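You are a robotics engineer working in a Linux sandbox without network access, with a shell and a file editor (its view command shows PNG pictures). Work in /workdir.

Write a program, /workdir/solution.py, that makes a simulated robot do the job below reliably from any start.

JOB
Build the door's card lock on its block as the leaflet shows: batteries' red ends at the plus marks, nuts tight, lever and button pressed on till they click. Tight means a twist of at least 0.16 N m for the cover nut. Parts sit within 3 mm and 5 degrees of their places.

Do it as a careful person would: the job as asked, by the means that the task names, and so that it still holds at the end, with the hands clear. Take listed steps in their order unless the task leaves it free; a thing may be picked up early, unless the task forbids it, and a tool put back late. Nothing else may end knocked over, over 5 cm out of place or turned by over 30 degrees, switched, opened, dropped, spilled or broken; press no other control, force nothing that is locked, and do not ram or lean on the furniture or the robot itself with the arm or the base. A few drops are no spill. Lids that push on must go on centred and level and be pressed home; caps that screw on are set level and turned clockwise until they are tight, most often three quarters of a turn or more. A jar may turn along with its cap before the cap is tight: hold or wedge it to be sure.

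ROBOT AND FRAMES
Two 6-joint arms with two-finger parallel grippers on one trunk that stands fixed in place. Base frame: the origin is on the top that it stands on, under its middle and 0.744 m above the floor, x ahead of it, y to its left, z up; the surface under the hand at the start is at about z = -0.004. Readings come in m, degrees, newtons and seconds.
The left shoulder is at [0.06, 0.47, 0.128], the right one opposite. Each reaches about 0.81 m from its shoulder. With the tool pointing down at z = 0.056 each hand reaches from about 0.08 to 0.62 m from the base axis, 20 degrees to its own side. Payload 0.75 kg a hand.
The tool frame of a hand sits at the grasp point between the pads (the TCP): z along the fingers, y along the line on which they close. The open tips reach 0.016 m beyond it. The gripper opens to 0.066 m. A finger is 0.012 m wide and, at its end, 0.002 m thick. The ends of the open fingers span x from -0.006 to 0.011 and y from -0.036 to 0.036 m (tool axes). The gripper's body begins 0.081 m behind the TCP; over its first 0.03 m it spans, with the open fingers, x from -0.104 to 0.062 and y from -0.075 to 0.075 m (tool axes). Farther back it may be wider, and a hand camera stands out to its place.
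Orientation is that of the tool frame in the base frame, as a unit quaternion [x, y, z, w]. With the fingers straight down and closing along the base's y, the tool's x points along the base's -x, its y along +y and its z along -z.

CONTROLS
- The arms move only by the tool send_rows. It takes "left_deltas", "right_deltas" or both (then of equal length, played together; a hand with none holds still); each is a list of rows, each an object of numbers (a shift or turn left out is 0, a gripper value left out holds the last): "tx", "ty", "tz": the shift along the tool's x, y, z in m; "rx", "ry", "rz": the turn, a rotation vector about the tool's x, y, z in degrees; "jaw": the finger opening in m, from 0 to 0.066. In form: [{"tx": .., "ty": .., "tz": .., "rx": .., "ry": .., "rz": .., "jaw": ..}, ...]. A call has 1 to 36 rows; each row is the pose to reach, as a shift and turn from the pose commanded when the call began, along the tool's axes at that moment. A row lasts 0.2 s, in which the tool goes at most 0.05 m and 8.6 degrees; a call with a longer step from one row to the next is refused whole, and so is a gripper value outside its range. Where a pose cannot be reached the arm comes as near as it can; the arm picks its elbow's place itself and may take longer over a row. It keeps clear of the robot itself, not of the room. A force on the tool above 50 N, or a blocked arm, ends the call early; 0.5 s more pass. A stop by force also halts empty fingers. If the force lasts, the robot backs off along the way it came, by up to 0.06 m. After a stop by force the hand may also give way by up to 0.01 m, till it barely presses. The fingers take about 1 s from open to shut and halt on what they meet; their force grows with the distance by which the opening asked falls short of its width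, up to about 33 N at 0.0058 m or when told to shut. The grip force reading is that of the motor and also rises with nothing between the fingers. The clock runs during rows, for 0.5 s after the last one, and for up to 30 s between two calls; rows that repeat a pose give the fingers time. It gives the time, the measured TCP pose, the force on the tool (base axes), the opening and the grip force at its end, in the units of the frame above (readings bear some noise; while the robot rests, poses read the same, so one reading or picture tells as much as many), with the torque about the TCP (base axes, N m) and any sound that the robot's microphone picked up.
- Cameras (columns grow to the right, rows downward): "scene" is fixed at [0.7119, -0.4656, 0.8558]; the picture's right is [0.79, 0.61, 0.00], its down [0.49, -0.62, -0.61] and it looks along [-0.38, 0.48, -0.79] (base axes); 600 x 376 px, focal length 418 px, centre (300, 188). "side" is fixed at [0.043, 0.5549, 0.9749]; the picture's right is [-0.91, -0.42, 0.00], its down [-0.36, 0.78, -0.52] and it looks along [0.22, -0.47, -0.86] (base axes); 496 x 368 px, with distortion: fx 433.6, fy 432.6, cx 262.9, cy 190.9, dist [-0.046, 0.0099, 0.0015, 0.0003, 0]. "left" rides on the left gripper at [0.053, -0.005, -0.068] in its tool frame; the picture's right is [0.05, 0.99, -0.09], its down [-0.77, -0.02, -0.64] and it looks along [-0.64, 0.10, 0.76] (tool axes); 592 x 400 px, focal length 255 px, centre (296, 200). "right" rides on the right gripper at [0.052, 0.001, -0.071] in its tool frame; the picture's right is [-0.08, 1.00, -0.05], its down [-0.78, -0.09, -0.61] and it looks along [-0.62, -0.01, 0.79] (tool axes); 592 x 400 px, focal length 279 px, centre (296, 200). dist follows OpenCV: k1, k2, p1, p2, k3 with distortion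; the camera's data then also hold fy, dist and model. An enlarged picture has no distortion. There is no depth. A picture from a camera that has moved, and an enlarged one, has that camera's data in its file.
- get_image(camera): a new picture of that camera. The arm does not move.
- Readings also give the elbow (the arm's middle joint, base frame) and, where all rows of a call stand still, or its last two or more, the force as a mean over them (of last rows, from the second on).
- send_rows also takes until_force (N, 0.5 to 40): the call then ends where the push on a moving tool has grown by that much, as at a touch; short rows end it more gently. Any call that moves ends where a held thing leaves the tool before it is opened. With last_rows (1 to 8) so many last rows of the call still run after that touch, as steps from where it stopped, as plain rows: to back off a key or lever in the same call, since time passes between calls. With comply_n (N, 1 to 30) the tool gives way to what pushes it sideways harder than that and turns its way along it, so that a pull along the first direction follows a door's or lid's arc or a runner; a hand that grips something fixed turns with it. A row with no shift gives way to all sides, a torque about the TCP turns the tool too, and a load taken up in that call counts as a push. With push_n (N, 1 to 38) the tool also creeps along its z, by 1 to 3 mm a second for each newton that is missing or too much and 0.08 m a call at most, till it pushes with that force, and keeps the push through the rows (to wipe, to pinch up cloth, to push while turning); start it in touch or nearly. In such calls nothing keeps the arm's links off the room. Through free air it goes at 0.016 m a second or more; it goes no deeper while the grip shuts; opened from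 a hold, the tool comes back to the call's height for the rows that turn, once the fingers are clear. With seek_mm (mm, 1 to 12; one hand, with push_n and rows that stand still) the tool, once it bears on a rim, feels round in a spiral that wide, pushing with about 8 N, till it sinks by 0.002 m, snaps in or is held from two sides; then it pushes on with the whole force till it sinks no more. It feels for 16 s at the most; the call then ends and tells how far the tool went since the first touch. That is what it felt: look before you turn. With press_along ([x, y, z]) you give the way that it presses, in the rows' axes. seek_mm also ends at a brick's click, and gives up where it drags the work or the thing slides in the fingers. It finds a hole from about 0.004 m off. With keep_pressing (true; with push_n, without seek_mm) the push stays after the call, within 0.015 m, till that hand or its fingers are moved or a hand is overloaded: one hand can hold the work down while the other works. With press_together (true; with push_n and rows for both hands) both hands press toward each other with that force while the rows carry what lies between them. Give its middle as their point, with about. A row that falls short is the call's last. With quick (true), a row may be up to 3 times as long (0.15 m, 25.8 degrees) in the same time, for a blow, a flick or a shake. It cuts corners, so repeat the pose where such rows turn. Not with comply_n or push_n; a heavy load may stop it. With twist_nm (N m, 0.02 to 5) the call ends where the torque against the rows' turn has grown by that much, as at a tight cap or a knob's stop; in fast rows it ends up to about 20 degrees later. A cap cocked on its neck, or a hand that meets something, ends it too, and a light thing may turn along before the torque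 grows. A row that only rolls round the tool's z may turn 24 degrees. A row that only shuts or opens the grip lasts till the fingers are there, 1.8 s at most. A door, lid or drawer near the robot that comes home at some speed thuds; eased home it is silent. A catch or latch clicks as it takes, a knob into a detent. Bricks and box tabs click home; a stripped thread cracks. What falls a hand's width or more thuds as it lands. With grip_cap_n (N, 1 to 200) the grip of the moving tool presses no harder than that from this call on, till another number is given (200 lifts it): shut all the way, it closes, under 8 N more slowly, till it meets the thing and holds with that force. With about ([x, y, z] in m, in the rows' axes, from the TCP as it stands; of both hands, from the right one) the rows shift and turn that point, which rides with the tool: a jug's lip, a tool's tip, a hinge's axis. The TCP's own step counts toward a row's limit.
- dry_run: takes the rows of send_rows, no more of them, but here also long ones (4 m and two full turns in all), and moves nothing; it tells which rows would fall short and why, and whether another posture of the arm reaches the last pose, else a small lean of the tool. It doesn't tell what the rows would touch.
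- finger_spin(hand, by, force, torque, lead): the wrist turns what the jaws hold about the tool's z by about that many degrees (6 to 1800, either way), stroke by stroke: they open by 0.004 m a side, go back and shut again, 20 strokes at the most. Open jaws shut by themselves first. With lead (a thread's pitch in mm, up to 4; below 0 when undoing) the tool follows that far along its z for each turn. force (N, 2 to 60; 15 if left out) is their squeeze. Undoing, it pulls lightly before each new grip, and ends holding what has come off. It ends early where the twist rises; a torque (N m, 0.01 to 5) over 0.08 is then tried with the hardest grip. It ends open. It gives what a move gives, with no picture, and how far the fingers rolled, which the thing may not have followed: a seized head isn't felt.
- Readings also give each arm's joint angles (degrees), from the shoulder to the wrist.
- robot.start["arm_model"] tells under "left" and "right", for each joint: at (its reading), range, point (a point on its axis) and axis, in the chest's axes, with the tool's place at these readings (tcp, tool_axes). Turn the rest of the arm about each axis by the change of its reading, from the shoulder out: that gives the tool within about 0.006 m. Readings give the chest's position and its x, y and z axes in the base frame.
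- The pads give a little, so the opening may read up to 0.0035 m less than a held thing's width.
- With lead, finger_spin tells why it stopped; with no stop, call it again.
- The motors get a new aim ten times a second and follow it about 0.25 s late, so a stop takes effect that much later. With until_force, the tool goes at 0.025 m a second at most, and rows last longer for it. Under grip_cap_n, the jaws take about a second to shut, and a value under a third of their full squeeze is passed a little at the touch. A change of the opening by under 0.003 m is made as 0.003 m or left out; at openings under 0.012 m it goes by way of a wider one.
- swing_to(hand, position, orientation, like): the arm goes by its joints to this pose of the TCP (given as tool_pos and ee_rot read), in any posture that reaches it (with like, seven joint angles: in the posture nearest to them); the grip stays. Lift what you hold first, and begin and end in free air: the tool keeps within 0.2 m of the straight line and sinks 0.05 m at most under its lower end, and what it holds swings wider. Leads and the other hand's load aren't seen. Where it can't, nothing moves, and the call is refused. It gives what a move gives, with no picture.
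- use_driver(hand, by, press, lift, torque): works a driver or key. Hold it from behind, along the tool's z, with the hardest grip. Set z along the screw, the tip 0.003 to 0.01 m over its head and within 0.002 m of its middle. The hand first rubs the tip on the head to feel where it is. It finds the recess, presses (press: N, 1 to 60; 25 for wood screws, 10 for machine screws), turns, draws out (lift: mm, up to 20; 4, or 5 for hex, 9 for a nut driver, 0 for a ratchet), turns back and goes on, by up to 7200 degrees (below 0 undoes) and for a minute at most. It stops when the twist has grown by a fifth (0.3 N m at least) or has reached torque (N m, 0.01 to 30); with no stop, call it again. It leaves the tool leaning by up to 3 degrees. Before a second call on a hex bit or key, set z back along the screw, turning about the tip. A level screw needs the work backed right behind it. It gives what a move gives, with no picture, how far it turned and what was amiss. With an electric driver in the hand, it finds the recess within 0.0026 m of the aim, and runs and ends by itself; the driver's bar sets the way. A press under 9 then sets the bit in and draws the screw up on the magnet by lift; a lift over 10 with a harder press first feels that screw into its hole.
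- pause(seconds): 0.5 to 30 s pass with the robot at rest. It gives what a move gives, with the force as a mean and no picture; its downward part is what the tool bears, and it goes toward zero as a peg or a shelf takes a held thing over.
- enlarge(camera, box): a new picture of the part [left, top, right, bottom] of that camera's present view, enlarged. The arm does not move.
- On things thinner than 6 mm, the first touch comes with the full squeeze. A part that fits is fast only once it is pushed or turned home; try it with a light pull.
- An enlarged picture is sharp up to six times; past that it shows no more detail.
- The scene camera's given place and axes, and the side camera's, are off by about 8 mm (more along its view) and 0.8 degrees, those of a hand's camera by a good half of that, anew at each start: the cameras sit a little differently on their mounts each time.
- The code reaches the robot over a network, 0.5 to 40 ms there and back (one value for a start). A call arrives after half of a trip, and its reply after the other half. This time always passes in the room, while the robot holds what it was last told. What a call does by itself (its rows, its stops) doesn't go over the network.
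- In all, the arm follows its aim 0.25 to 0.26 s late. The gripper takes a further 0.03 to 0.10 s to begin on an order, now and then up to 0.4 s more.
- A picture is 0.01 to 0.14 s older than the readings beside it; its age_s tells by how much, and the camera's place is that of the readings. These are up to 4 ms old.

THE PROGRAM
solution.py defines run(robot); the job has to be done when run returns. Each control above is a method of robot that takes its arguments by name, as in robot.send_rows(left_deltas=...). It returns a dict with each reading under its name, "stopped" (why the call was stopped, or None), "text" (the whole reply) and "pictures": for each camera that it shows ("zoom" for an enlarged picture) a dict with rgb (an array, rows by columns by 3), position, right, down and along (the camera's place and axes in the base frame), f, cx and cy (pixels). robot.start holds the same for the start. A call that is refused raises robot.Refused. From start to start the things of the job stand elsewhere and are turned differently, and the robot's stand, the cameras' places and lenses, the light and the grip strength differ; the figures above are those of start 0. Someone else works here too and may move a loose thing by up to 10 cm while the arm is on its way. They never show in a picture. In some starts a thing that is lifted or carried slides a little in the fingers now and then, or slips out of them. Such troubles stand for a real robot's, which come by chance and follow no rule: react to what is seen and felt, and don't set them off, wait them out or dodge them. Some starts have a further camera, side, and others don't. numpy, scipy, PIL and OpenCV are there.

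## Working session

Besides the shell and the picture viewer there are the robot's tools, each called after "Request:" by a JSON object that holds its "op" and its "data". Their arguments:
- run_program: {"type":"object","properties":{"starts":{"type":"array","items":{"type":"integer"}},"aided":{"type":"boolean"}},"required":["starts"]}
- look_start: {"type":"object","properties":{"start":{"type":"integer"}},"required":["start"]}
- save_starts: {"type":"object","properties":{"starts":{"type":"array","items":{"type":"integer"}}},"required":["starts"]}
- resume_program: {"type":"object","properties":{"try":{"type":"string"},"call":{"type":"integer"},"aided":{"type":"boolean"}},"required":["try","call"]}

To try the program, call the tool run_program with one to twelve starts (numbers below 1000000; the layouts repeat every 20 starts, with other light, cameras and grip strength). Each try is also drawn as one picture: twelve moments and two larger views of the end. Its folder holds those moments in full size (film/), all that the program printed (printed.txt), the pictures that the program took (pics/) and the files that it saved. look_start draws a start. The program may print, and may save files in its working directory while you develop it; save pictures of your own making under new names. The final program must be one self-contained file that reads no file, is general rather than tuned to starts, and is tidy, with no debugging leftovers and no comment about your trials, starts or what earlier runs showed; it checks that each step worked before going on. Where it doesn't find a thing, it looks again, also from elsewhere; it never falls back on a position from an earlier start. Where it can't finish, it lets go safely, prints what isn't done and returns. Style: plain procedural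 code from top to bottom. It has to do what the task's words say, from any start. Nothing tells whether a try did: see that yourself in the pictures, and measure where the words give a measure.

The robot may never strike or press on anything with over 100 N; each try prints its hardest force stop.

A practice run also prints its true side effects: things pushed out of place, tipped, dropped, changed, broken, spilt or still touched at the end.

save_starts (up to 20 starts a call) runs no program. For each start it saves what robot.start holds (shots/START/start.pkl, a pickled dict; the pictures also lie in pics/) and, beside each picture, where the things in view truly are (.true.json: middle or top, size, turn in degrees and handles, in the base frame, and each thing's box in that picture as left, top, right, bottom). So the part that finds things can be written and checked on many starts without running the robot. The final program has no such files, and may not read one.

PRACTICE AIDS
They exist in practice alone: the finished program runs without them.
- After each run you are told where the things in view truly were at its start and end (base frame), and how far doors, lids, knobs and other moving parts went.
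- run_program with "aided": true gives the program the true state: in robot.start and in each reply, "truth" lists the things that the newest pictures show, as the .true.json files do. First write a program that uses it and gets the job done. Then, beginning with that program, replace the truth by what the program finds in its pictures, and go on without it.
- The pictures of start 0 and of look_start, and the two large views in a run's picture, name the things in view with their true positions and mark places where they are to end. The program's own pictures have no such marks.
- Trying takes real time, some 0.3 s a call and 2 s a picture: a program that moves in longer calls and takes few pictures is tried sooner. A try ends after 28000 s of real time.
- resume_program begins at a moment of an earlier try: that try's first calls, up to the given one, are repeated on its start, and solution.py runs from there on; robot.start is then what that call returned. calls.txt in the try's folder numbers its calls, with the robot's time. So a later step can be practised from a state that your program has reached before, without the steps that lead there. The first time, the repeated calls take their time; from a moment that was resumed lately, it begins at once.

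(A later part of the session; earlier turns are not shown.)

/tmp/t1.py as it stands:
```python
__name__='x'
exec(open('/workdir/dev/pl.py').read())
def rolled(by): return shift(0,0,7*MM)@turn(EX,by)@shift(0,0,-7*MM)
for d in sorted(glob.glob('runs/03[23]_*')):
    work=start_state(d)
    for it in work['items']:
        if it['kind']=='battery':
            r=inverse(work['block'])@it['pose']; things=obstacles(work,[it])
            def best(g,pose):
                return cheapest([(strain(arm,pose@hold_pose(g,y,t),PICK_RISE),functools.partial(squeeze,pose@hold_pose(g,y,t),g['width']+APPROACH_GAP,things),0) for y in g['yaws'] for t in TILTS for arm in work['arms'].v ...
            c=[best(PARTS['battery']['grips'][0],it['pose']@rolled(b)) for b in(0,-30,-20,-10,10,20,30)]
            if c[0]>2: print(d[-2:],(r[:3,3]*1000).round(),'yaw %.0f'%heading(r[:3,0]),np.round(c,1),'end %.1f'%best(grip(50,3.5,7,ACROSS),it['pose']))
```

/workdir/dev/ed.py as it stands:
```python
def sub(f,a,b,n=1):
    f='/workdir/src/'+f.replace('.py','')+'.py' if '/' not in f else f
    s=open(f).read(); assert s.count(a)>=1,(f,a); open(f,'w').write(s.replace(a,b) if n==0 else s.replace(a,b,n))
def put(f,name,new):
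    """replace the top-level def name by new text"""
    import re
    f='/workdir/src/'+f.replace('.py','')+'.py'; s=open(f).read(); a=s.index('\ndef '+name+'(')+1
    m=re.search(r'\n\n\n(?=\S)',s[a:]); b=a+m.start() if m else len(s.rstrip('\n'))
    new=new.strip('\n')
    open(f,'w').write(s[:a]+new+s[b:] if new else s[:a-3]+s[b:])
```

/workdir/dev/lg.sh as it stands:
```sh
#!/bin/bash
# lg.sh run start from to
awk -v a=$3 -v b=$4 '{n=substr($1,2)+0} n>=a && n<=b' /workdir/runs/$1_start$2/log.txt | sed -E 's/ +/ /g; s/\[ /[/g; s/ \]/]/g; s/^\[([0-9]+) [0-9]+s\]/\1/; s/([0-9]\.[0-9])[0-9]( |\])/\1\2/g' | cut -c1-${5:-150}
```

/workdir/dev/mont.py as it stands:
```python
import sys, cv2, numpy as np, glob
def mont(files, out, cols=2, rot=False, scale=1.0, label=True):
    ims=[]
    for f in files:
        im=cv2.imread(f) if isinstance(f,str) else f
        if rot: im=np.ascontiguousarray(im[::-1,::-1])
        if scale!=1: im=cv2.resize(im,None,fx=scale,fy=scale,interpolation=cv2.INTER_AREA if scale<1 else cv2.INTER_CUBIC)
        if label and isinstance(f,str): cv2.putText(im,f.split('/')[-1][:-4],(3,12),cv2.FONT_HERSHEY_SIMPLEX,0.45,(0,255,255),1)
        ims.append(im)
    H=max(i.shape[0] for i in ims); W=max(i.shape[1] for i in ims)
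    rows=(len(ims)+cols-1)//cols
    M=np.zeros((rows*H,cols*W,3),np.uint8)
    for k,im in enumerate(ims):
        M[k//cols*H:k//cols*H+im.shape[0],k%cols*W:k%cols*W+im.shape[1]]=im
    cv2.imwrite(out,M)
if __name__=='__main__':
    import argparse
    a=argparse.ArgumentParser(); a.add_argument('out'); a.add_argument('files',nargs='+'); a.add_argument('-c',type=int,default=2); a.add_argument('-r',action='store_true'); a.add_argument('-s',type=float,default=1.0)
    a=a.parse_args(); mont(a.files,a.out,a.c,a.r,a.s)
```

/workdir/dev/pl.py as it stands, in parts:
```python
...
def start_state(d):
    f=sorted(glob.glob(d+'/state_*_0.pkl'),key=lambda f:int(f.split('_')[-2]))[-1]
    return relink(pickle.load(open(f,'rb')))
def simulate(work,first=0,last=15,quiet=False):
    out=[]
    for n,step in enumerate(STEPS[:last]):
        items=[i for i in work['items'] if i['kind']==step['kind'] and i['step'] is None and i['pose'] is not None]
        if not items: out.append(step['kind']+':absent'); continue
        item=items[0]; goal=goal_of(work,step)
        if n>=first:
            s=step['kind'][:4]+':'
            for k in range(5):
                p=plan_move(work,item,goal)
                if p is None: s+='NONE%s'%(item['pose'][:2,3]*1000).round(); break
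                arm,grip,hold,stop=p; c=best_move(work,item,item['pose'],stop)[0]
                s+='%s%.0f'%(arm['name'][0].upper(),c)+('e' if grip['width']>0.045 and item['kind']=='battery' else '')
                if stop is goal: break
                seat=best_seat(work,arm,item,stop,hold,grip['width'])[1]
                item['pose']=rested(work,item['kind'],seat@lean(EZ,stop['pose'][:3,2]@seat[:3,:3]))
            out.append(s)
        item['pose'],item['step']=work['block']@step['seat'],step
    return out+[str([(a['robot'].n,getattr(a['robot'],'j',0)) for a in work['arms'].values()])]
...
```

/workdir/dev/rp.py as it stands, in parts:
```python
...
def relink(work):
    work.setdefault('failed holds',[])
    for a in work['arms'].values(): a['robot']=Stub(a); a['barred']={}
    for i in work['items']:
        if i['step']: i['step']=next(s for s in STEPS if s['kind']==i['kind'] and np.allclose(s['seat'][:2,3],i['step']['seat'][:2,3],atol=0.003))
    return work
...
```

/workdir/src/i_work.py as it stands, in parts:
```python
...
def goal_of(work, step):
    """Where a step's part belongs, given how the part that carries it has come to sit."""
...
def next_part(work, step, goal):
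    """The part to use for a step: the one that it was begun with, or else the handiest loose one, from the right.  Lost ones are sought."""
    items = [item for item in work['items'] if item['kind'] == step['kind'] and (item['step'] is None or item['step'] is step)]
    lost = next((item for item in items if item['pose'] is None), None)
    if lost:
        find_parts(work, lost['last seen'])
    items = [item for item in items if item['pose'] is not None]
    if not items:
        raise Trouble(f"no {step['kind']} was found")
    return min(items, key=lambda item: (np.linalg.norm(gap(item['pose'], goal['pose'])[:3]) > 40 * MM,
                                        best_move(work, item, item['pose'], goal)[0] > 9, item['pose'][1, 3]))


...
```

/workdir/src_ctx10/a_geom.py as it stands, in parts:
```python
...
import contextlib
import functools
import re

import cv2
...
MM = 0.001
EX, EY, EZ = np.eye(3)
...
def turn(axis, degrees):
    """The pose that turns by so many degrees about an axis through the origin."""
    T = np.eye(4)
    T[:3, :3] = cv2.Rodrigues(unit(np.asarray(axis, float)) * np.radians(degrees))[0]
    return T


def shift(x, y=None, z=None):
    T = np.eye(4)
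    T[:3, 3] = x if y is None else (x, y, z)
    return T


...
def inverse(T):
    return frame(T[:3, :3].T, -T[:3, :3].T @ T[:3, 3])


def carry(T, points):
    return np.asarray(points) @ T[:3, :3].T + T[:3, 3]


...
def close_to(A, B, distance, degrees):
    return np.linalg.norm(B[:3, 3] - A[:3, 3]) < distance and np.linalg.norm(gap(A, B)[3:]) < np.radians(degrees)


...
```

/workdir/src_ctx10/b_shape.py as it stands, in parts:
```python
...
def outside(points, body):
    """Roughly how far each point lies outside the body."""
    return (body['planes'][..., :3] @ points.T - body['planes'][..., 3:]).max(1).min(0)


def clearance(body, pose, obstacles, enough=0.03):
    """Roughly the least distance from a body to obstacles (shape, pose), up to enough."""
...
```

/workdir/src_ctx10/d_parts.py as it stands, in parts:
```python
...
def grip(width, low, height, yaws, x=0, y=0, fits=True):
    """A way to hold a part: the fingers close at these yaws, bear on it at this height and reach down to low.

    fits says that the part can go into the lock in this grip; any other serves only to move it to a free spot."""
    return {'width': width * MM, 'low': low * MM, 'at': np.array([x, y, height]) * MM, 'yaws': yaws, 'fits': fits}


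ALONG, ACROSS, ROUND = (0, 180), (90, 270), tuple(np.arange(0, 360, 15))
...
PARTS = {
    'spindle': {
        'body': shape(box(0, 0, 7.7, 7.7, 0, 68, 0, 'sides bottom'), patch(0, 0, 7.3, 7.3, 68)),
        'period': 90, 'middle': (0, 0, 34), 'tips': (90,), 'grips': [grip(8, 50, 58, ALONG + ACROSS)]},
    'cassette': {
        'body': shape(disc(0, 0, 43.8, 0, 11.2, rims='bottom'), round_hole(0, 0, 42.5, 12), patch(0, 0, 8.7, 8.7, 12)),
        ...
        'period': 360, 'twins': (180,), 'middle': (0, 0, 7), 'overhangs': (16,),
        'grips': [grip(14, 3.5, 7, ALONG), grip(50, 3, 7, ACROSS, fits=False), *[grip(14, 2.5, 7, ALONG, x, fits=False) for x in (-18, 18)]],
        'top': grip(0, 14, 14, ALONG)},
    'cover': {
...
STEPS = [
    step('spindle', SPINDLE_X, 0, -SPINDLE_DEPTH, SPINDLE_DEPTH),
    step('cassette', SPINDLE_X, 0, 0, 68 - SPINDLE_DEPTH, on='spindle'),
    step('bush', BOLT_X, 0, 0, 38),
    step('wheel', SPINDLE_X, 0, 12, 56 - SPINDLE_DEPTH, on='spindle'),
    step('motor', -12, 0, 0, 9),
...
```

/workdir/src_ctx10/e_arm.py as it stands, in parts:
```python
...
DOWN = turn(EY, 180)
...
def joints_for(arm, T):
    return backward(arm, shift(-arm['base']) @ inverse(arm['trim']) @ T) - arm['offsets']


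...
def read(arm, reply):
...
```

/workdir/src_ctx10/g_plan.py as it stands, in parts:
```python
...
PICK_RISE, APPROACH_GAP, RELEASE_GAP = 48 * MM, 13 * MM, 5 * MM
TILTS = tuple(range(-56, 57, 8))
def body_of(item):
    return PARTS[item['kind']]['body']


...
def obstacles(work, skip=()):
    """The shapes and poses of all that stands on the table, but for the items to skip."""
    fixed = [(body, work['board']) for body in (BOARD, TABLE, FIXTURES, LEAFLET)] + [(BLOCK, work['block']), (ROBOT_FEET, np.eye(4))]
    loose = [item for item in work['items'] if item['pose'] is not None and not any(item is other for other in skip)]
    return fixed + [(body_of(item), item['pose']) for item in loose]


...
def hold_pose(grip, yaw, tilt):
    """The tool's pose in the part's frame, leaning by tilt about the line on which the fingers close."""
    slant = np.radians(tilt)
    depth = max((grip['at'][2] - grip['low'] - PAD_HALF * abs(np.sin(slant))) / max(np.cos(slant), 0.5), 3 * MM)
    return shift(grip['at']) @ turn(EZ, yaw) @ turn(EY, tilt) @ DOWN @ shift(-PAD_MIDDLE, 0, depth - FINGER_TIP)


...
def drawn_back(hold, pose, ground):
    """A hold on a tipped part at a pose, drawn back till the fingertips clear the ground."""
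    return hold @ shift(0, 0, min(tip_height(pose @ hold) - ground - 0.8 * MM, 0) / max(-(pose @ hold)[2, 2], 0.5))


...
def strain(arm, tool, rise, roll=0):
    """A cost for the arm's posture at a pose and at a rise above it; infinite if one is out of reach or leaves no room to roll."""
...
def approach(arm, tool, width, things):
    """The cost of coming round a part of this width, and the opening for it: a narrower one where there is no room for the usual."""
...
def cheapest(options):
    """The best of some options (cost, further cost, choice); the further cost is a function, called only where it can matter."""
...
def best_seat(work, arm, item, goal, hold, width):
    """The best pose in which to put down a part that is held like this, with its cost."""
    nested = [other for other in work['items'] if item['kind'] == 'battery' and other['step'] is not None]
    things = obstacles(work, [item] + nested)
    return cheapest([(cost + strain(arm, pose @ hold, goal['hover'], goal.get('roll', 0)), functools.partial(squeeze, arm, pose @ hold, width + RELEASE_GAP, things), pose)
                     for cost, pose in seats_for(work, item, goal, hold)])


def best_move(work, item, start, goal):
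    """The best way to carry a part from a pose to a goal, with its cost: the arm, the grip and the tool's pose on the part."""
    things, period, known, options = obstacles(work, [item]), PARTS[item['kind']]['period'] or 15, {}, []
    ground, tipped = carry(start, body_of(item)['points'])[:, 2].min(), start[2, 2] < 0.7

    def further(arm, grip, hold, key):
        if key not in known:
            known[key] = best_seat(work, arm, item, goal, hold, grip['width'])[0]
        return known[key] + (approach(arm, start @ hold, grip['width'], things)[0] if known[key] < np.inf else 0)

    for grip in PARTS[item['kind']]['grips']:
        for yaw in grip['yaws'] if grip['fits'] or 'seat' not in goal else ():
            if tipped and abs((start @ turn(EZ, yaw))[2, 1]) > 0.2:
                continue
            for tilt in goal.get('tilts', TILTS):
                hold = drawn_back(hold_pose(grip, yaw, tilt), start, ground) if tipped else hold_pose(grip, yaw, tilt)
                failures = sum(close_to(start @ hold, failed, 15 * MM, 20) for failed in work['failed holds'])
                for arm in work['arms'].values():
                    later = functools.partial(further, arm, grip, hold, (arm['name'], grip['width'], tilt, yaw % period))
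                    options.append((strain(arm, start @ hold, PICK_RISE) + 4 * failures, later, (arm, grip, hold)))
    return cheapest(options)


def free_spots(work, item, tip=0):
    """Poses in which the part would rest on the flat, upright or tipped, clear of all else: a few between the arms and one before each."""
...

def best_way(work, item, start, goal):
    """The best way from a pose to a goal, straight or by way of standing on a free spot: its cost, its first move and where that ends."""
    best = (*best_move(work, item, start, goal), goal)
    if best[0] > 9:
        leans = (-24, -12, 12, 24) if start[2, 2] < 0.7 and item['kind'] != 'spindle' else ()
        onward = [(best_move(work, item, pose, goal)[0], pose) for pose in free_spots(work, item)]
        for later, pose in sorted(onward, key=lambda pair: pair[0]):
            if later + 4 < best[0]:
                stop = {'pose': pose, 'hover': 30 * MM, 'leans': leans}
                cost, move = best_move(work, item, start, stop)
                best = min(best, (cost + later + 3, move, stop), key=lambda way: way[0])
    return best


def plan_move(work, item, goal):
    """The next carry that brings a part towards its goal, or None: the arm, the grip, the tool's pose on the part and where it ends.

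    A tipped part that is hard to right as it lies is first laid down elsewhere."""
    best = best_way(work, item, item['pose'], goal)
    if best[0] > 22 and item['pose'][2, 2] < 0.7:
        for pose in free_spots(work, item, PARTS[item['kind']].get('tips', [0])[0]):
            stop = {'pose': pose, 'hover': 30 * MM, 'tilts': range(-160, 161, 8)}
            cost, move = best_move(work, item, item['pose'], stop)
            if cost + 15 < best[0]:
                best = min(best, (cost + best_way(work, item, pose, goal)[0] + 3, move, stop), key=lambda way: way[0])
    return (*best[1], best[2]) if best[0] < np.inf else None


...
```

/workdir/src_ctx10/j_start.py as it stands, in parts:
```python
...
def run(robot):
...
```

```bash
cd /workdir && cat > /tmp/e.py <<'E'
exec(open('/workdir/dev/ed.py').read())
put('d_parts','grip','''def grip(width, low, height, yaws, x=0, y=0, fits=True, cant=0):
    """A way to hold a part: the fingers close at these yaws, on a line that slopes by cant, bear on it at this height and reach down to low.

    fits says that the part can go into the lock in this grip; any other serves only to move it to a free spot."""
    return {'width': width * MM, 'low': low * MM, 'at': np.array([x, y, height]) * MM, 'yaws': yaws, 'fits': fits, 'cant': cant}
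''')
sub('d_parts',"*[grip(14, 2.5, 7, ALONG, x, fits=False) for x in (-18, 18)]],","\n                  *[grip(14, low, 7, ALONG, x, fits=False, cant=cant) for x in (-18, 18) for low, cant in ((2.5, 0), (3.6, 13), (3.6, -13))]],")
sub('d_parts',"fits=False), \n","fits=False),\n")
sub('g_plan',"max(np.cos(slant), 0.5), 3 * MM)","max(np.cos(slant), 0.5), 0 if grip['cant'] else 3 * MM)")
sub('g_plan',"shift(grip['at']) @ turn(EZ, yaw) @ turn(EY, tilt) @ DOWN","shift(grip['at']) @ turn(EZ, yaw) @ turn(EX, grip['cant']) @ turn(EY, tilt) @ DOWN")
sub('g_plan',"(arm['name'], grip['width'], tilt, yaw % period)","(arm['name'], id(grip), tilt, yaw % period)")
E
python3 /tmp/e.py; sed -n '/^def grip/,/^PARTS/p' src/d_parts.py; cat dev/base.py; cat > dev/t2.py <<'E'
exec(open('/workdir/dev/t1.py').read().split("if __name__=='__main__':\n  for d")[0])
f=sorted(glob.glob('runs/041_start116/state_*_9.pkl'))[-1]
work=relink(pickle.load(open(f,'rb')))
item=[i for i in work['items'] if i['kind']=='battery' and not i['step']][0]
t=time.time(); p=plan_move(work,item,goal_of(work,STEPS[9])); print(time.time()-t)
if p: print(p[0]['name'],p[1],np.degrees(np.arcsin(-p[2][2,0])),p[3]['pose'][:3,3],joints_for(p[0],item['pose']@p[2]),approach(p[0],item['pose']@p[2],.014,obstacles(work,[item])))
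E
python3 dev/t2.py; grep -h FOUND runs/0[34]*/log.txt | awk 'length<150' | cut -c1-110 | head -50
```

```text
def grip(width, low, height, yaws, x=0, y=0, fits=True, cant=0):
    """A way to hold a part: the fingers close at these yaws, on a line that slopes by cant, bear on it at this height and reach down to low.

    fits says that the part can go into the lock in this grip; any other serves only to move it to a free spot."""
    return {'width': width * MM, 'low': low * MM, 'at': np.array([x, y, height]) * MM, 'yaws': yaws, 'fits': fits, 'cant': cant}


ALONG, ACROSS, ROUND = (0, 180), (90, 270), tuple(np.arange(0, 360, 15))

# period: the turn about z that leaves a part as it was, 0 for any.  twins: further turns that leave it looking nearly so.
# middle: its middle (mm).  tips, overhangs: the tilts at which it can also rest, on the flat and over the board's edge.
# socket: the size of a blind hole in its foot, and the height of the opposite face.  top: where it is pressed home.
PARTS = {
import sys, pickle, json, glob, time
sys.path.insert(0,'/workdir/dev')
for _f in sorted(glob.glob('/workdir/src/[a-y]_*.py')): exec(compile(open(_f).read(),_f,'exec'))
from mont import mont
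np.set_printoptions(precision=2,suppress=True,linewidth=200)
def campose(p): 
    R=np.stack([p['right'],p['down'],p['along']],1); u,_,v=np.linalg.svd(R); return frame(u@v,p['position'])
def overlay(pic, items, screens=(), scale=1.0, rot=True):
    im=cv2.cvtColor(pic['rgb'],cv2.COLOR_RGB2BGR); im=cv2.resize(im,None,fx=scale,fy=scale,interpolation=cv2.INTER_CUBIC)
    cols=[(255,0,255),(0,255,255),(255,255,0),(0,128,255),(0,255,0)]
    for k,(body,pose) in enumerate(items):
        P,A,_=seen_edges(body,pose,screens); P=carry(pose,P); at=(project(pic,P)+0.5)*scale-0.5
        for u,z in zip(at,P[:,2]):
            if z>0 and np.abs(u).max()<5000: cv2.circle(im,(int(round(u[0]*16)),int(round(u[1]*16))),12,cols[k%5],-1,cv2.LINE_AA,4)
    return np.ascontiguousarray(im[::-1,::-1]) if rot else im
def rectify(pic,pose,x0,x1,y0,y1,z,res):
    xs=np.arange(x0,x1,res); ys=np.arange(y1,y0,-res); X,Y=np.meshgrid(xs,ys)
    P=carry(pose,np.stack([X,Y,0*X+z],-1)*MM); 
    u=project(pic,P).astype(np.float32)
    return cv2.remap(cv2.cvtColor(pic['rgb'],cv2.COLOR_RGB2BGR),u[...,0],u[...,1],cv2.INTER_CUBIC)
def grid(im,x0,x1,y0,y1,res,step):
    im=im.copy()
    for x in np.arange(np.ceil(x0/step)*step,x1,step):
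        u=int(round((x-x0)/res)); im[:,u:u+1]=(im[:,u:u+1]*0.6+np.array([255,0,0])*0.4).astype(np.uint8); cv2.putText(im,f'{x:g}',(u+1,10),0,0.33,(0,0,255),1)
    for y in np.arange(np.ceil(y0/step)*step,y1,step):
        v=int(round((y1-y)/res)); im[v:v+1]=(im[v:v+1]*0.6+np.array([255,0,0])*0.4).astype(np.uint8); cv2.putText(im,f'{y:g}',(0,v-1),0,0.33,(0,0,255),1)
    return im
def calibrate(make, P, free, views, rounds=(1.0,0.6,0.35,0.25,0.2), verbose=True):
    """views: list of [pictures, pose, screens]"""
    P=dict(P)
    for width in rounds:
        width*=MM
        body=make(P); H=np.eye(len(free))/2.0**2; g=np.zeros(len(free)); sc=[]
        alts=[]
        for k in free:
            Q=dict(P); Q[k]+=0.01; b=make(Q)
            if len(b['edges'])!=len(body['edges']): Q[k]-=0.02; alts.append((make(Q),-0.01))
            else: alts.append((b,0.01))
        for v in views:
            pr,ex=(v[3]['prior'],v[3]['expected']) if isinstance(v[3],dict) and 'prior' in v[3] else (stiffness(20,20,20,20),v[1])
            v[1],s,_=fit(v[0],body,v[1],v[2],reach=3*width,prior=pr,expected=ex); sc.append(s)
            m=match_edges(v[0],body,v[1],v[2],2.5*width)
            if m is None or s<0.2: continue
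            d,w,J=misfit(m,v[1],width); eye=inverse(v[1])[:3,3]; p0=outline(body,eye)[0][m[5]]
            A=np.stack([(((outline(b,eye)[0][m[5]]-p0)@v[1][:3,:3].T)*J[:,:3]).sum(1)/e for b,e in alts],1)
            W=w/(2*m[4])**2
            JJ=(J.T*W)@J+pr; JA=(J.T*W)@A
            H+=(A.T*W)@A-JA.T@np.linalg.solve(JJ,JA); g+=(A.T*W)@d-JA.T@np.linalg.solve(JJ,(J.T*W)@d-pr@gap(v[1],ex))
        st=-np.linalg.solve(H,g)
        for k,x in zip(free,st): P[k]+=float(x)
    if verbose:
        sd=np.sqrt(np.diag(np.linalg.inv(H)))
        print('share',np.round(np.percentile(sc,[0,25,50,100]),2),len(sc),' '.join(f'{k}={P[k]:.2f}({s:.2f})' for k,s in zip(free,sd)))
    return P
def old_finger_screen(cam_in_tool, opening=0.066):
    pcs=[]
    for s in (1,-1):
        o=opening/2
        N=np.array([[0,-s,0,-o+0.006],[0,0,1,0.021],[0,0,-1,0.09],[1,0,0.17,0.014],[-1,0,0.17,0.014],[0,s,0.75,o+0.022]])
        pcs.append({'edges':np.zeros((0,13)),'planes':N,'slack':0})
    return [(shape(*pcs),inverse(cam_in_tool),0)]
def toolpose(r,h): return frame(Rotation.from_quat(r[h+'_ee_rot']).as_matrix(),r[h+'_tool_pos'])
from PIL import Image
def load_pic(path):
    j=json.load(open(path.replace('.png','.json'))); j['rgb']=np.array(Image.open(path).convert('RGB')); return prepare(j)
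def mmdeg(g): return np.r_[g[:3]*1000,np.degrees(g[3:])]
def load_state(path): return pickle.load(open(path,'rb'))
92.61753964424133
right {'width': 0.014, 'low': 0.0036000000000000003, 'at': array([0.02, 0.  , 0.01]), 'yaws': (0, 180), 'fits': False, 'cant': 13} -15.579357077114631 [ 0.13 -0.   -0.01] [14.18 45.05 62.89 24.2  69.46 44.09] (np.float64(3.3273496560617417), 0.0205)
[704 1259s] FOUND 17 views cpu 12 lever NONE
[106 214s] FOUND 1 views cpu 1 cassette 0.46 [391 462   4] t14
[715 1282s] FOUND 11 views cpu 24 nut 0.22 [ 479 -153   15] t127
[339 610s] FOUND 1 views cpu 0 battery 0.43 [ 455 -261   13] t0
[648 1099s] FOUND 17 views cpu 6 nut NONE
[734 1233s] FOUND 17 views cpu 7 nut NONE
[116 235s] FOUND 1 views cpu 5 spindle 0.42 [199 -33  12] t90
[121 226s] FOUND 1 views cpu 0 bush 0.81 [ 295 -186   12] t0
[202 339s] FOUND 17 views cpu 3 bush NONE
[255 400s] FOUND 17 views cpu 3 bush NONE
[108 215s] FOUND 1 views cpu 0 cassette 0.52 [500 380  12] t29
[362 626s] FOUND 17 views cpu 6 battery NONE
[441 743s] FOUND 17 views cpu 6 battery NONE
[504 838s] FOUND 17 views cpu 5 battery NONE
[473 832s] FOUND 17 views cpu 7 nut 0.16 [ 481 -329   16] t88
[530 909s] FOUND 17 views cpu 6 nut 0.18 [ 182 -309   16] t89
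[143 241s] FOUND 16 views cpu 7 spindle NONE
[195 305s] FOUND 16 views cpu 8 spindle 0.25 [375 205  38] t1
[542 975s] FOUND 1 views cpu 0 nut 0.34 [284  25  18] t87
[544 976s] FOUND 1 views cpu 1 nut 0.33 [284  25  18] t88
[350 676s] FOUND 3 views cpu 2 battery 0.54 [237  23  11] t5
[411 763s] FOUND 1 views cpu 0 nut 0.33 [ 309 -247   15] t0
[202 387s] FOUND 1 views cpu 1 circuit 0.56 [207 405  13] t1
[217 419s] FOUND 1 views cpu 1 circuit 0.57 [208 405  13] t1
[235 466s] FOUND 1 views cpu 1 circuit 0.63 [208 405  13] t0
[405 725s] FOUND 17 views cpu 4 battery NONE
[458 790s] FOUND 17 views cpu 4 battery NONE
[275 525s] FOUND 1 views cpu 0 battery 0.47 [ 305 -346   14] t1
[104 206s] FOUND 1 views cpu 0 cassette 0.62 [322 413   8] t1
[225 425s] FOUND 3 views cpu 1 circuit 0.53 [206 478  11] t0
[251 506s] FOUND 3 views cpu 1 circuit 0.43 [205 479  11] t0
[319 678s] FOUND 17 views cpu 8 circuit NONE
[123 249s] FOUND 1 views cpu 0 bush 0.86 [373 352  13] t3
[703 1306s] FOUND 1 views cpu 0 button 0.40 [ 244 -393    8] t78
[738 1414s] FOUND 3 views cpu 2 button 0.23 [ 245 -392    8] t79
[406 743s] FOUND 17 views cpu 4 battery NONE
[469 882s] FOUND 17 views cpu 3 battery NONE
[532 1017s] FOUND 17 views cpu 3 battery NONE
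[127 263s] FOUND 1 views cpu 0 bush 0.82 [ 287 -285   13] t1
[181 350s] FOUND 1 views cpu 0 motor 0.49 [375 266  16] t0
[129 259s] FOUND 1 views cpu 0 bush 0.74 [ 368 -238    9] t0
[441 778s] FOUND 1 views cpu 0 nut 0.30 [ 296 -251   14] t1
[477 848s] FOUND 1 views cpu 1 nut 0.31 [276 -35  16] t87
[533 809s] FOUND 1 views cpu 0 nut 0.38 [ 255 -276   14] t0
[198 374s] FOUND 1 views cpu 1 circuit 0.33 [428 493   7] t1
[370 654s] FOUND 1 views cpu 1 cover 0.86 [330  71  25] t0
[250 446s] FOUND 1 views cpu 1 holder 0.53 [ 414 -344   14] t0
```

```bash
cd /workdir && cat > /tmp/e.py <<'E'
exec(open('/workdir/dev/ed.py').read())
put('g_plan','best_move','''def holds_on(work, item, start):
    """The ways to take a part at a pose: a cost, a function for the cost of coming round it, a name shared by like holds, and the hold."""
    things, period, holds = obstacles(work, [item]), PARTS[item['kind']]['period'] or 15, []
    ground, tipped = carry(start, body_of(item)['points'])[:, 2].min(), start[2, 2] < 0.7
    for number, grip in enumerate(PARTS[item['kind']]['grips']):
        for yaw, tilt in itertools.product(grip['yaws'], range(-160, 161, 8) if tipped else TILTS):
            if tipped and abs((start @ turn(EZ, yaw))[2, 1]) > 0.2:
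                continue
            hold = drawn_back(hold_pose(grip, yaw, tilt), start, ground) if tipped else hold_pose(grip, yaw, tilt)
            failures = sum(close_to(start @ hold, failed, 15 * MM, 20) for failed in work['failed holds'])
            for arm in work['arms'].values():
                coming = functools.cache(functools.partial(approach, arm, start @ hold, grip['width'], things))
                holds.append((strain(arm, start @ hold, PICK_RISE) + 4 * failures, coming, (tilt, yaw % period, number, arm['name']), (arm, grip, hold)))
    return holds


def best_move(work, item, holds, goal):
    """The best of these holds for carrying a part to a goal, with its cost: the arm, the grip and the tool's pose on the part."""
    known = {}

    def further(coming, name, arm, grip, hold):
        if known.get(name) == np.inf or coming()[0] == np.inf:
            return np.inf
        if name not in known:
            known[name] = best_seat(work, arm, item, goal, hold, grip['width'])[0]
        return coming()[0] + known[name]

    return cheapest([(cost, functools.partial(further, coming, name, *move), move) for cost, coming, name, move in holds
                     if name[0] in goal.get('tilts', TILTS) and (move[1]['fits'] or 'seat' not in goal)])
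''')
put('g_plan','best_way','''def best_way(work, item, start, goal):
    """The best way from a pose to a goal, straight or by way of standing on a free spot: its cost, its first move and where that ends."""
    holds = holds_on(work, item, start)
    best = (*best_move(work, item, holds, goal), goal)
    if best[0] > 9:
        leans = (-24, -12, 12, 24) if start[2, 2] < 0.7 and item['kind'] != 'spindle' else ()
        onward = [(best_move(work, item, holds_on(work, item, pose), goal)[0], pose) for pose in free_spots(work, item)]
        for later, pose in sorted(onward, key=lambda pair: pair[0]):
            if later + 4 < best[0]:
                stop = {'pose': pose, 'hover': 30 * MM, 'leans': leans}
                cost, move = best_move(work, item, holds, stop)
                best = min(best, (cost + later + 3, move, stop), key=lambda way: way[0])
    return best
''')
sub('g_plan',"""        for pose in free_spots(work, item, PARTS""","""        holds = holds_on(work, item, item['pose'])
        for pose in free_spots(work, item, PARTS""")
sub('g_plan',"best_move(work, item, item['pose'], stop)","best_move(work, item, holds, stop)")
sub('i_work',"best_move(work, item, item['pose'], goal)","best_move(work, item, holds_on(work, item, item['pose']), goal)")
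sub('a_geom',"import functools\n","import functools\nimport itertools\n")
E
python3 /tmp/e.py; python3 --version; sed -i "s/c=best_move(work,item,item\['pose'\],stop)/c=best_move(work,item,holds_on(work,item,item['pose']),stop)/" dev/pl.py; python3 dev/t2.py; python3 dev/pl.py runs/041_start*
```

```text
Python 3.13.15
16.278595685958862
right {'width': 0.014, 'low': 0.0036000000000000003, 'at': array([0.02, 0.  , 0.01]), 'yaws': (0, 180), 'fits': False, 'cant': 13} -15.579357077114631 [ 0.13 -0.   -0.01] [14.18 45.05 62.89 24.2  69.46 44.09] (np.float64(3.3273496560617417), 0.0205)
00 spin:L0 cass:L0 bush:L0 whee:L0 moto:L0 circ:L0L1 hold:R0 batt:R1 batt:R0 batt:R0 cove:L0 nut:R0 nut:R1R7L0 leve:L0 butt:R0L0 [(45, 1), (126, 1)] 61s
01 spin:L0 cass:L1 bush:L0 whee:L0 moto:L0 circ:L1 hold:R0 batt:R1 batt:R0 batt:R0 cove:L0 nut:R0 nut:R0L0 leve:L0 butt:R0L0 [(12, 1), (27, 1)] 17s
05 spin:L0 cass:L0 bush:L5 whee:L0 moto:L1 circ:NONE[207. 479.] hold:R1 batt:R2 batt:R1 batt:R1 cove:L0 nut:R1 nut:L0 leve:L0 butt:R0L0 [(119, 1), (76, 1)] 35s
06 spin:L0 cass:L0 bush:L0 whee:L0 moto:L0 circ:L1 hold:R0 batt:R0 batt:R0 batt:R0 cove:L1 nut:R0 nut:R0L0 leve:L0 butt:R0R8 [(12, 1), (63, 1)] 19s
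07 spin:L0 cass:L0 bush:L0 whee:L0 moto:L0 circ:L0L1 hold:R0 batt:R0 batt:R0 batt:R1 cove:L1 nut:R0 nut:R0L0 leve:L0 butt:R6 [(55, 1), (72, 1)] 23s
09 spin:L0 cass:L0 bush:R0L0 whee:L0 moto:L0 circ:L1 hold:R1 batt:R6R1 batt:R1R1 batt:R2 cove:L3 nut:R1 nut:L0 leve:L0 butt:R0L0 [(36, 1), (84, 1)] 82s
16 spin:L0 cass:L0 bush:R4 whee:L0 moto:L1 circ:R3 hold:R0 batt:R0 batt:R0 batt:R5R0 cove:R1 nut:L0R0 nut:R0L0 leve:L0 butt:R4 [(40, 1), (185, 1)] 48s
88 spin:L0 cass:L0 bush:L0 whee:L0 moto:L0 circ:L1 hold:R0 batt:R0 batt:R0 batt:R0 cove:L0 nut:R0 nut:R0L0 leve:L0 butt:R0L0 [(3, 1), (20, 1)] 9s
90 spin:L0 cass:L0 bush:L0 whee:L0 moto:L1 circ:L3 hold:R0 batt:R1 batt:R1 batt:R0 cove:L2 nut:R0 nut:R0L0 leve:L0 butt:R0L0 [(22, 1), (30, 1)] 21s
91 spin:L0 cass:L0 bush:L0 whee:L0 moto:L0 circ:L1 hold:R0 batt:R2 batt:R0 batt:R0 cove:L1 nut:R0 nut:R0L0 leve:L0 butt:R0L0 [(7, 1), (5, 1)] 11s
97 spin:L0 cass:L0 bush:L1 whee:L0 moto:R0 circ:L2 hold:R0 batt:R0 batt:R0 batt:R1eR0 cove:R1 nut:R0 nut:R0L0 leve:L2 butt:R4 [(68, 1), (53, 1)] 38s
98 spin:L1 cass:L1 bush:R3 whee:L1 moto:L2 circ:L4 hold:R0 batt:R1 batt:R0 batt:R6R0 cove:R0 nut:R0 nut:L0 leve:L3 butt:R2 [(48, 1), (71, 1)] 50s
```

```bash
cd /workdir && grep "plan circ" runs/041_start105/log.txt; grep -h "plan batt" runs/041_start109/log.txt; cat > dev/t4.py <<'E'
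exec(open('/workdir/dev/pl.py').read().split("if __name__")[0])
import cProfile,pstats
cProfile.run("print(simulate(start_state('runs/041_start109')))",'/tmp/p'); pstats.Stats('/tmp/p').sort_stats('cumtime').print_stats(22)
E
python3 dev/t4.py | cut -c1-140 | grep -v '^$'; cat src/a_geom.py; sed -n '/^def outside/,/^def hidden/p;/^def clearance/,/^$/p' src/b_shape.py
```

```text
[337 430s] plan circuit left w 18.000000000000004 tilt -16 ('via', array([ 0.13,  0.  , -0.01])) q [  9. -14. 149. -12.  60. -21.] cpu 9.6
[355 486s] plan circuit left w 22.0 tilt -8 direct q [ 83.  38.  75.  -5.  75. -10.] cpu 0.2
[258 480s] plan battery right w 14.0 tilt 32 direct q [ 16.  58.  42.  32.  76. -89.] cpu 0.1
[297 546s] plan battery right w 14.0 tilt 16 direct q [  41.   29.   89.   16.   69. -121.] cpu 0.3
[438 609s] plan battery right w 14.0 tilt -16 ('via', array([ 0.16, -0.  , -0.01])) q [ 34.  46.  58.  15.  69. 110.] cpu 23.2
[461 676s] plan battery right w 14.0 tilt -8 direct q [ 75.  29.  90.   8.  58. 110.] cpu 0.2
['spin:L0', 'cass:L0', 'bush:R0L0', 'whee:L0', 'moto:L0', 'circ:L1', 'hold:R1', 'batt:R6R1', 'batt:R1R1', 'batt:R2', 'cove:L3', 'nut:R1', 'n
Mon Jan  4 17:13:40 2027    /tmp/p
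         21844598 function calls (21780239 primitive calls) in 83.711 seconds
   Ordered by: cumulative time
   List reduced from 290 to 22 due to restriction <22>
   ncalls  tottime  percall  cumtime  percall filename:lineno(function)
        1    0.000    0.000   83.711   83.711 {built-in method builtins.exec}
        1    0.000    0.000   83.711   83.711 <string>:1(<module>)
        1    0.012    0.012   83.710   83.710 <string>:6(simulate)
       19    0.011    0.001   74.080    3.899 /workdir/src/g_plan.py:199(plan_move)
       19    0.059    0.003   74.069    3.898 /workdir/src/g_plan.py:184(best_way)
 2338/174    0.029    0.000   70.594    0.406 /workdir/src/g_plan.py:109(cheapest)
      170    0.066    0.000   70.540    0.415 /workdir/src/g_plan.py:150(best_move)
     8312    0.032    0.000   70.424    0.008 /workdir/src/g_plan.py:154(further)
     3954    0.042    0.000   69.560    0.018 /workdir/src/g_plan.py:91(squeeze)
    14853    1.536    0.000   68.811    0.005 /workdir/src/b_shape.py:145(clearance)
   190894   49.695    0.000   59.122    0.000 /workdir/src/b_shape.py:140(outside)
     2494    0.015    0.000   53.476    0.021 /workdir/src/g_plan.py:100(approach)
408200/346023    0.115    0.000   48.310    0.000 {built-in method builtins.min}
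    12280    0.039    0.000   48.219    0.004 /workdir/src/g_plan.py:96(<genexpr>)
     2168    0.051    0.000   17.051    0.008 /workdir/src/g_plan.py:126(best_seat)
      128    0.266    0.002   12.199    0.095 /workdir/src/g_plan.py:134(holds_on)
  1271587   10.213    0.000   10.213    0.000 {method 'reduce' of 'numpy.ufunc' objects}
    66772    0.483    0.000    9.859    0.000 /workdir/src/g_plan.py:61(strain)
   193063    0.120    0.000    8.518    0.000 {method 'max' of 'numpy.ndarray' objects}
   110429    0.460    0.000    6.646    0.000 /workdir/src/e_arm.py:48(joints_for)
   110429    1.409    0.000    5.286    0.000 /workdir/src/e_arm.py:30(backward)
"""Builds the card lock on its block, step by step as the leaflet shows."""
import contextlib
import functools
import itertools
import re

import cv2
import numpy as np
from scipy.optimize import least_squares, linprog
from scipy.spatial import cKDTree
from scipy.spatial.transform import Rotation

MM = 0.001
EX, EY, EZ = np.eye(3)


# ---------------------------------------------------------------- geometry

def unit(v):
    return v / np.maximum(np.linalg.norm(v, axis=-1, keepdims=True), 1e-12)


def turn(axis, degrees):
    """The pose that turns by so many degrees about an axis through the origin."""
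    T = np.eye(4)
    T[:3, :3] = cv2.Rodrigues(unit(np.asarray(axis, float)) * np.radians(degrees))[0]
    return T


def shift(x, y=None, z=None):
    T = np.eye(4)
    T[:3, 3] = x if y is None else (x, y, z)
    return T


def frame(rotation, position):
    T = np.eye(4)
    T[:3, :3], T[:3, 3] = rotation, position
    return T


def inverse(T):
    return frame(T[:3, :3].T, -T[:3, :3].T @ T[:3, 3])


def carry(T, points):
    return np.asarray(points) @ T[:3, :3].T + T[:3, 3]


def nudge(T, step):
    """T shifted by step[:3] and turned about its own origin by step[3:] (radians), both in the outer frame."""
    return frame(cv2.Rodrigues(np.asarray(step[3:], float))[0] @ T[:3, :3], T[:3, 3] + step[:3])


def gap(A, B):
    """The step that nudges pose A to pose B."""
    return np.r_[B[:3, 3] - A[:3, 3], Rotation.from_matrix(B[:3, :3] @ A[:3, :3].T).as_rotvec()]


def close_to(A, B, distance, degrees):
    return np.linalg.norm(B[:3, 3] - A[:3, 3]) < distance and np.linalg.norm(gap(A, B)[3:]) < np.radians(degrees)


def angle(a, b):
    return np.degrees(np.arccos(np.clip(unit(a) @ unit(b), -1, 1)))


def heading(v):
    return np.degrees(np.arctan2(v[1], v[0]))


def wrap(degrees, period=360):
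    return (degrees + period / 2) % period - period / 2


def lean(a, b):
    """The smallest turn that takes direction a to direction b."""
    axis = np.cross(a, b)
    return turn(axis if np.linalg.norm(axis) > 1e-9 else np.cross(a, [0.6, 0.8, 0.01]), angle(a, b))

def outside(points, body):
    """Roughly how far each point lies outside the body."""
    return (body['planes'][..., :3] @ points.T - body['planes'][..., 3:]).max(1).min(0)


def clearance(body, pose, obstacles, enough=0.03):
def clearance(body, pose, obstacles, enough=0.03):
    """Roughly the least distance from a body to obstacles (shape, pose), up to enough."""
    """Roughly the least distance from a body to obstacles (shape, pose), up to enough."""
    for other, place in obstacles:
    for other, place in obstacles:
        T = inverse(place) @ pose
        T = inverse(place) @ pose
        if np.linalg.norm(carry(T, body['middle']) - other['middle']) < body['radius'] + other['radius'] + enough:
        if np.linalg.norm(carry(T, body['middle']) - other['middle']) < body['radius'] + other['radius'] + enough:
            enough = min(enough, outside(carry(T, body['points']), other).min(), outside(carry(inverse(T), other['points']), body).min())
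            enough = min(enough, outside(carry(T, body['points']), other).min(), outside(carry(inverse(T), other['points']), body).min())
    return enough
    return enough



def hidden(points, eye, body, margin=0.0):
```

```bash
cd /workdir && sed -n '/^def shape/,/^def outside/p' src/b_shape.py; sed -n 140,183p src/b_shape.py
```

```text
def shape(*pieces):
    solids = [p for p in pieces if 'planes' in p]
    planes = np.tile([0, 0, 0, 1.0], (len(solids), max([len(p['planes']) for p in solids], default=1), 1))
    for i, p in enumerate(solids):
        planes[i, :len(p['planes'])] = p['planes']
    edges = np.vstack([p['edges'] for p in pieces])
    points = edges[:, :3] + edges[:, 12:] * unit(edges[:, 6:9] + edges[:, 9:12])
    middle = (points.min(0) + points.max(0)) / 2
    return {'pieces': pieces, 'edges': edges, 'points': points, 'planes': planes, 'middle': middle,
            'slack': np.array([p['slack'] * MM for p in solids]), 'radius': np.linalg.norm(points - middle, axis=1).max()}


def joined(placed):
    """One shape of several, each given with its pose."""
    return shape(*[moved(piece, pose) for body, pose in placed for piece in body['pieces']])


def outside(points, body):
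def outside(points, body):
    """Roughly how far each point lies outside the body."""
    return (body['planes'][..., :3] @ points.T - body['planes'][..., 3:]).max(1).min(0)


def clearance(body, pose, obstacles, enough=0.03):
    """Roughly the least distance from a body to obstacles (shape, pose), up to enough."""
    for other, place in obstacles:
        T = inverse(place) @ pose
        if np.linalg.norm(carry(T, body['middle']) - other['middle']) < body['radius'] + other['radius'] + enough:
            enough = min(enough, outside(carry(T, body['points']), other).min(), outside(carry(inverse(T), other['points']), body).min())
    return enough


def hidden(points, eye, body, margin=0.0):
    """Which points the body hides from the eye, all in the body's frame."""
    normals, reach = body['planes'][..., :3], body['planes'][..., 3] - body['slack'][:, None] + margin
    at_eye = (normals @ eye - reach)[..., None]
    at_point = normals @ points.T - reach[..., None]
    cross = at_eye / (at_eye - at_point + 1e-15)
    enter = np.where(at_eye > 0, np.where(at_point > 0, 2, cross), 0).max(1)
    leave = np.where((at_eye <= 0) & (at_point > 0), cross, 1).min(1)
    return (enter < leave).any(0)


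def outline(body, eye):
    """The body's edges as seen from the eye: points, directions and which samples show."""
    rows = body['edges']
    points, along, normal_a, normal_b, radius = rows[:, 0:3], rows[:, 3:6], rows[:, 6:9], rows[:, 9:12], rows[:, 12]
    sight = eye - points
    sight -= along * (sight * along).sum(1, keepdims=True)
    far = np.maximum(np.linalg.norm(sight, axis=1), 1e-6)
    sight /= far[:, None]
    facing_a, facing_b = (normal_a * sight).sum(1), (normal_b * sight).sum(1)
    out = np.cross(along, sight)
    out *= np.where((out * (normal_a + normal_b)).sum(1) < 0, -1, 1)[:, None]
    rod = ~normal_a.any(1)
    shows = np.where(radius == 0, np.maximum(facing_a, facing_b) > 0.03, rod | (facing_a * facing_b < 0))
    shows &= far > 1.2 * np.abs(radius)
    graze = np.clip(radius / far, -1, 1)
    points = points + radius[:, None] * (out * np.sqrt(1 - graze ** 2)[:, None] + sight * graze[:, None])
    shows[shows] = ~hidden(points[shows], eye, body)
    return points, along, shows
```

```bash
cd /workdir && cat > /tmp/e.py <<'E'
exec(open('/workdir/dev/ed.py').read())
sub('b_shape',"""'planes': planes, 'middle': middle,
""","""'planes': planes, 'middle': middle,
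            'extent': (np.abs(edges[:, :3] - middle) + np.abs(edges[:, 12:])).max(0),
""")
put('b_shape','clearance','''def clearance(body, pose, obstacles, enough=0.03):
    """Roughly the least distance from a body to obstacles (shape, pose), up to enough."""
    for other, place in obstacles:
        T = inverse(place) @ pose
        if np.linalg.norm(carry(T, body['middle']) - other['middle']) < body['radius'] + other['radius'] + enough:
            for points, solid in ((carry(T, body['points']), other), (carry(inverse(T), other['points']), body)):
                near = (np.abs(points - solid['middle']) < solid['extent'] + max(enough, 0)).all(1)
                enough = outside(points[near], solid).min(initial=enough)
    return enough
''')
E
python3 /tmp/e.py; python3 dev/t4.py | cut -c1-240 | grep -v '^$' | head -18
```

```text
['spin:L0', 'cass:L0', 'bush:R0L0', 'whee:L0', 'moto:L0', 'circ:L1', 'hold:R1', 'batt:R6R1', 'batt:R1R1', 'batt:R2', 'cove:L3', 'nut:R1', 'nut:L0', 'leve:L0', 'butt:R0L0', '[(36, 1), (88, 1)]']
Mon Jan  4 17:14:39 2027    /tmp/p
         22444920 function calls (22442736 primitive calls) in 37.228 seconds
   Ordered by: cumulative time
   List reduced from 291 to 22 due to restriction <22>
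   ncalls  tottime  percall  cumtime  percall filename:lineno(function)
        1    0.000    0.000   37.228   37.228 {built-in method builtins.exec}
        1    0.000    0.000   37.228   37.228 <string>:1(<module>)
        1    0.012    0.012   37.227   37.227 <string>:6(simulate)
       19    0.011    0.001   33.141    1.744 /workdir/src/g_plan.py:199(plan_move)
       19    0.059    0.003   33.130    1.744 /workdir/src/g_plan.py:184(best_way)
      170    0.070    0.000   24.045    0.141 /workdir/src/g_plan.py:150(best_move)
 2340/174    0.025    0.000   24.014    0.138 /workdir/src/g_plan.py:109(cheapest)
     8310    0.026    0.000   23.929    0.003 /workdir/src/g_plan.py:154(further)
     3802    0.025    0.000   23.045    0.006 /workdir/src/g_plan.py:91(squeeze)
    14709    5.787    0.000   22.646    0.002 /workdir/src/b_shape.py:146(clearance)
     2418    0.011    0.000   17.665    0.007 /workdir/src/g_plan.py:100(approach)
   314330    0.063    0.000   15.440    0.000 {built-in method builtins.min}
```

```bash
cd /workdir && grep -n "force on the tool" runs/041_start{90,88,91,97,98,100,101,105,106,109}/log.txt | cut -c1-200; n=$(grep "force on the tool" runs/041_start90/log.txt | head -1 | sed 's/\[\([0-9]*\) .*/\1/'); dev/lg.sh 041 90 $((n-10)) $((n+5)) 150; echo; dev/lg.sh 041 97 238 247 150
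```

```text
runs/041_start90/log.txt:322:[336 608s]    reply send_rows {} stopped in row 4 (right hand): the force on the tool passed its limit at 50 N (the readings are from after the stop); the commanded pose i
326 lock share 0.58/0.5 trim [0.1 -0.3 0.2 -0.0 -0.1 0.0]
326 SEATED battery share 0.43/0.5 score 0.5 off [0.3 -0.5 2.8 -0.0 -1.9 -0.8] False
327 jaw 3.0 -> 1.9 tips 52.3 F [1.2 2.6 -3.2]
328 travel right err [0.7 -0.1 0.7 0.0 -0.1 0.0] q [45. 40. 51. 5. 84. 132.] took 2
329 lock share 0.54/0.5 trim [-0.2 -0.1 0.1 -0.0 -0.1 -0.2]
330 glide err [-1.6 0.7 -0.8 0.2 0.0 0.3] F [2.3 2.4 3.1] z 99.3
331 glide err [-0.2 0.1 -1.5 -0.2 -0.0 -0.2] F [-10.2 -10.9 -3.7] z 98.6
332 feel err [0.9 -0.5 1.2 -0.2 0.0 -0.1] F [1.9 1.7 3.9] z 90.4
333 PRESS 8 err [1.2 -0.9 0.4 0.0 -0.1 -0.2] F [5.9 4.4 19.]
334 PRESS 16 err [1.4 -1.4 -1.1 -0.0 -0.0 -0.2] F [-2.5 -2.4 21.7]
335 PRESS 23 err [1.5 -1.5 0. 0.0 0.0 -0.2] F [-4.4 -6.1 33.2]
336 reply send_rows {} stopped in row 4 (right hand): the force on the tool passed its limit at 50 N (the readings are from after the stop); the comma
336 PRESS 29 err [1.3 -1.1 -0. 0.0 0.0 -0.2] F [4. 4.3 4.5]
337 relax moved [-0.1 0.1 0.1 -0. -0. 0.1] F [-0.7 -0.5 -2.1]
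338 feel err [1.7 -0.1 6.1 0.6 -0.5 -0.0] F [-0.4 1.1 -4.9] z 106.3
339 glide err [1.9 -0.2 4.2 0.3 -0.6 -0.1] F [-9.3 -10.2 -3.7] z 127.4
340 lock share 0.55/0.5 trim [-0.3 -0.5 0.2 -0.0 -0.0 0.1]
340 SEATED battery share 0.55/0.6 score 0.5 off [0.5 -0.2 0.0 0. 0.1 -0.4] False
340 STEP 9 battery cpu 78
340 plan battery right w 14.0 tilt 0 direct q [30. 39. 70. -0. 73. 6.] cpu 0.1
341 jaw 27.0 -> 27.0 tips 57.9 F [-11.3 -11. -3.7]

238 measure holder True share 0.4 moved [6.9 15.4 -0.3 -0.4 0.4 -171.1] tilt 0.0 rest -0.2
238 plan holder right w 54.0 tilt 0 direct q [16. 16. 111. 2. 52. -15.] cpu 0.0
239 travel right err [0.7 -1.5 -1.5 -0.3 0.1 -0.] q [16. 11. 107. 2. 61. -15.] took 2
240 measure holder True share 0.3 moved [0.2 0.0 -0.1 0. 0. -0.0] tilt 0.0 rest -0.3
241 glide err [0.0 -0.6 -0.1 -0. -0.0 0.3] F [1.4 0.1 2.8] z 45.4
242 measure holder True share 0.3 moved [-0.1 0.0 -0.1 -0. -0. -0.0] tilt 0.0 rest -0.5
243 glide err [0.2 0.0 1.0 -0.0 0.2 0.0] F [2.1 0.8 10.5] z 25.0
244 jaw 0.0 -> 36.6 tips -43.4 F [-1. 3.1 11.1]
244 TROUBLE the holder is not in the fingers as it should be ['do_step', 'bring', 'take_hold', 'check_grip']
245 jaw 0.0 -> 36.6 tips -43.4 F [-1.6 3.9 10.6]
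246 jaw 46.6 -> 46.8 tips -43.4 F [-0.2 1.2 4.8]
247 feel err [0.0 -0.5 -0.3 -0.3 -0.3 -0.0] F [0.7 0.4 -5.7] z 69.7
247 STEP 6 holder cpu 47
```

```bash
cd /workdir && dev/lg.sh 041 97 233 238 150; dev/lg.sh 041 97 248 256 150; rm -f v/a.png; python3 dev/mont.py v/a.png runs/041_start97/o02{3[6-9],4?,5[0-4]}_m_holder.jpg -c 3 -s 0.7; grep -h "measure holder" runs/04*/log.txt runs/038*/log.txt | awk '{print $7}' | sort | tr '\n' ' '
```

```text
233 feel err [-0.1 -0.3 0.3 -0.2 -0.2 -0.1] F [2.5 -4.2 -4.7] z 89.0
234 glide err [0.0 -0.7 -0.4 -0.3 -0.0 0.0] F [1.5 -2. -4.3] z 114.2
235 lock share 0.71/0.7 trim [0.1 -0.1 0.0 -0.0 -0.0 0.0]
235 SEATED circuit share 0.75/0.7 score 0.7 off [-0.4 -0.1 0.2 -0.1 -0.0 0.2] False
235 STEP 6 holder cpu 46
235 plan holder right w 54.0 tilt 0 direct q [14. 14. 113. 3. 52. -9.] cpu 0.0
236 travel left err [-0.6 0.3 1.6 -0.1 -0.0 0.1] q [11. -24. 117. 2. 88. -9.] took 6
237 travel right err [-1.4 0.6 0.3 -0.1 -0.0 0.1] q [14. 9. 110. 3. 60. -9.] took 3
238 measure holder True share 0.4 moved [6.9 15.4 -0.3 -0.4 0.4 -171.1] tilt 0.0 rest -0.2
238 plan holder right w 54.0 tilt 0 direct q [16. 16. 111. 2. 52. -15.] cpu 0.0
248 travel right err [0.8 -0.0 0.8 0.0 -0.4 0.2] q [16. 10. 72. 6. 102. 14.] took 3
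250 FOUND 1 views cpu 1 holder 0.5 [414 -344 14] t0
250 plan holder right w 54.0 tilt 8 direct q [18. 11. 118. 5. 42. -17.] cpu 0.2
251 travel right err [-0.4 -0.7 -1.0 0.1 0.2 0.0] q [18. 6. 115. 5. 51. -16.] took 4
252 measure holder True share 0.8 moved [-0.4 -0.1 -0.4 -0.0 -0.2 0.0] tilt 0.1 rest -0.1
253 glide err [-0.5 1.4 0.6 -0.1 0.2 -0.1] F [1.4 0.4 4.2] z 46.3
254 measure holder True share 0.8 moved [0.1 -0.0 -0.2 0. 0.0 -0.0] tilt 0.1 rest -0.4
255 glide err [-0.2 -0.3 0.6 0.1 -0.0 -0.1] F [0.4 0.5 3.4] z 25.8
256 jaw 0.0 -> 53.4 tips -44.1 F [-1.6 0.2 2.7]
0.38 0.38 0.40 0.69 0.69 0.69 0.69 0.70 0.70 0.70 0.71 0.71 0.71 0.71 0.71 0.71 0.72 0.72 0.72 0.72 0.72 0.72 0.72 0.72 0.72 0.72 0.72 0.73 0.73 0.73 0.73 0.73 0.73 0.74 0.74 0.74 0.75 0.75 0.75 0.76 0.76 0.77 0.77 0.79 0.79 0.80 0.81 
```

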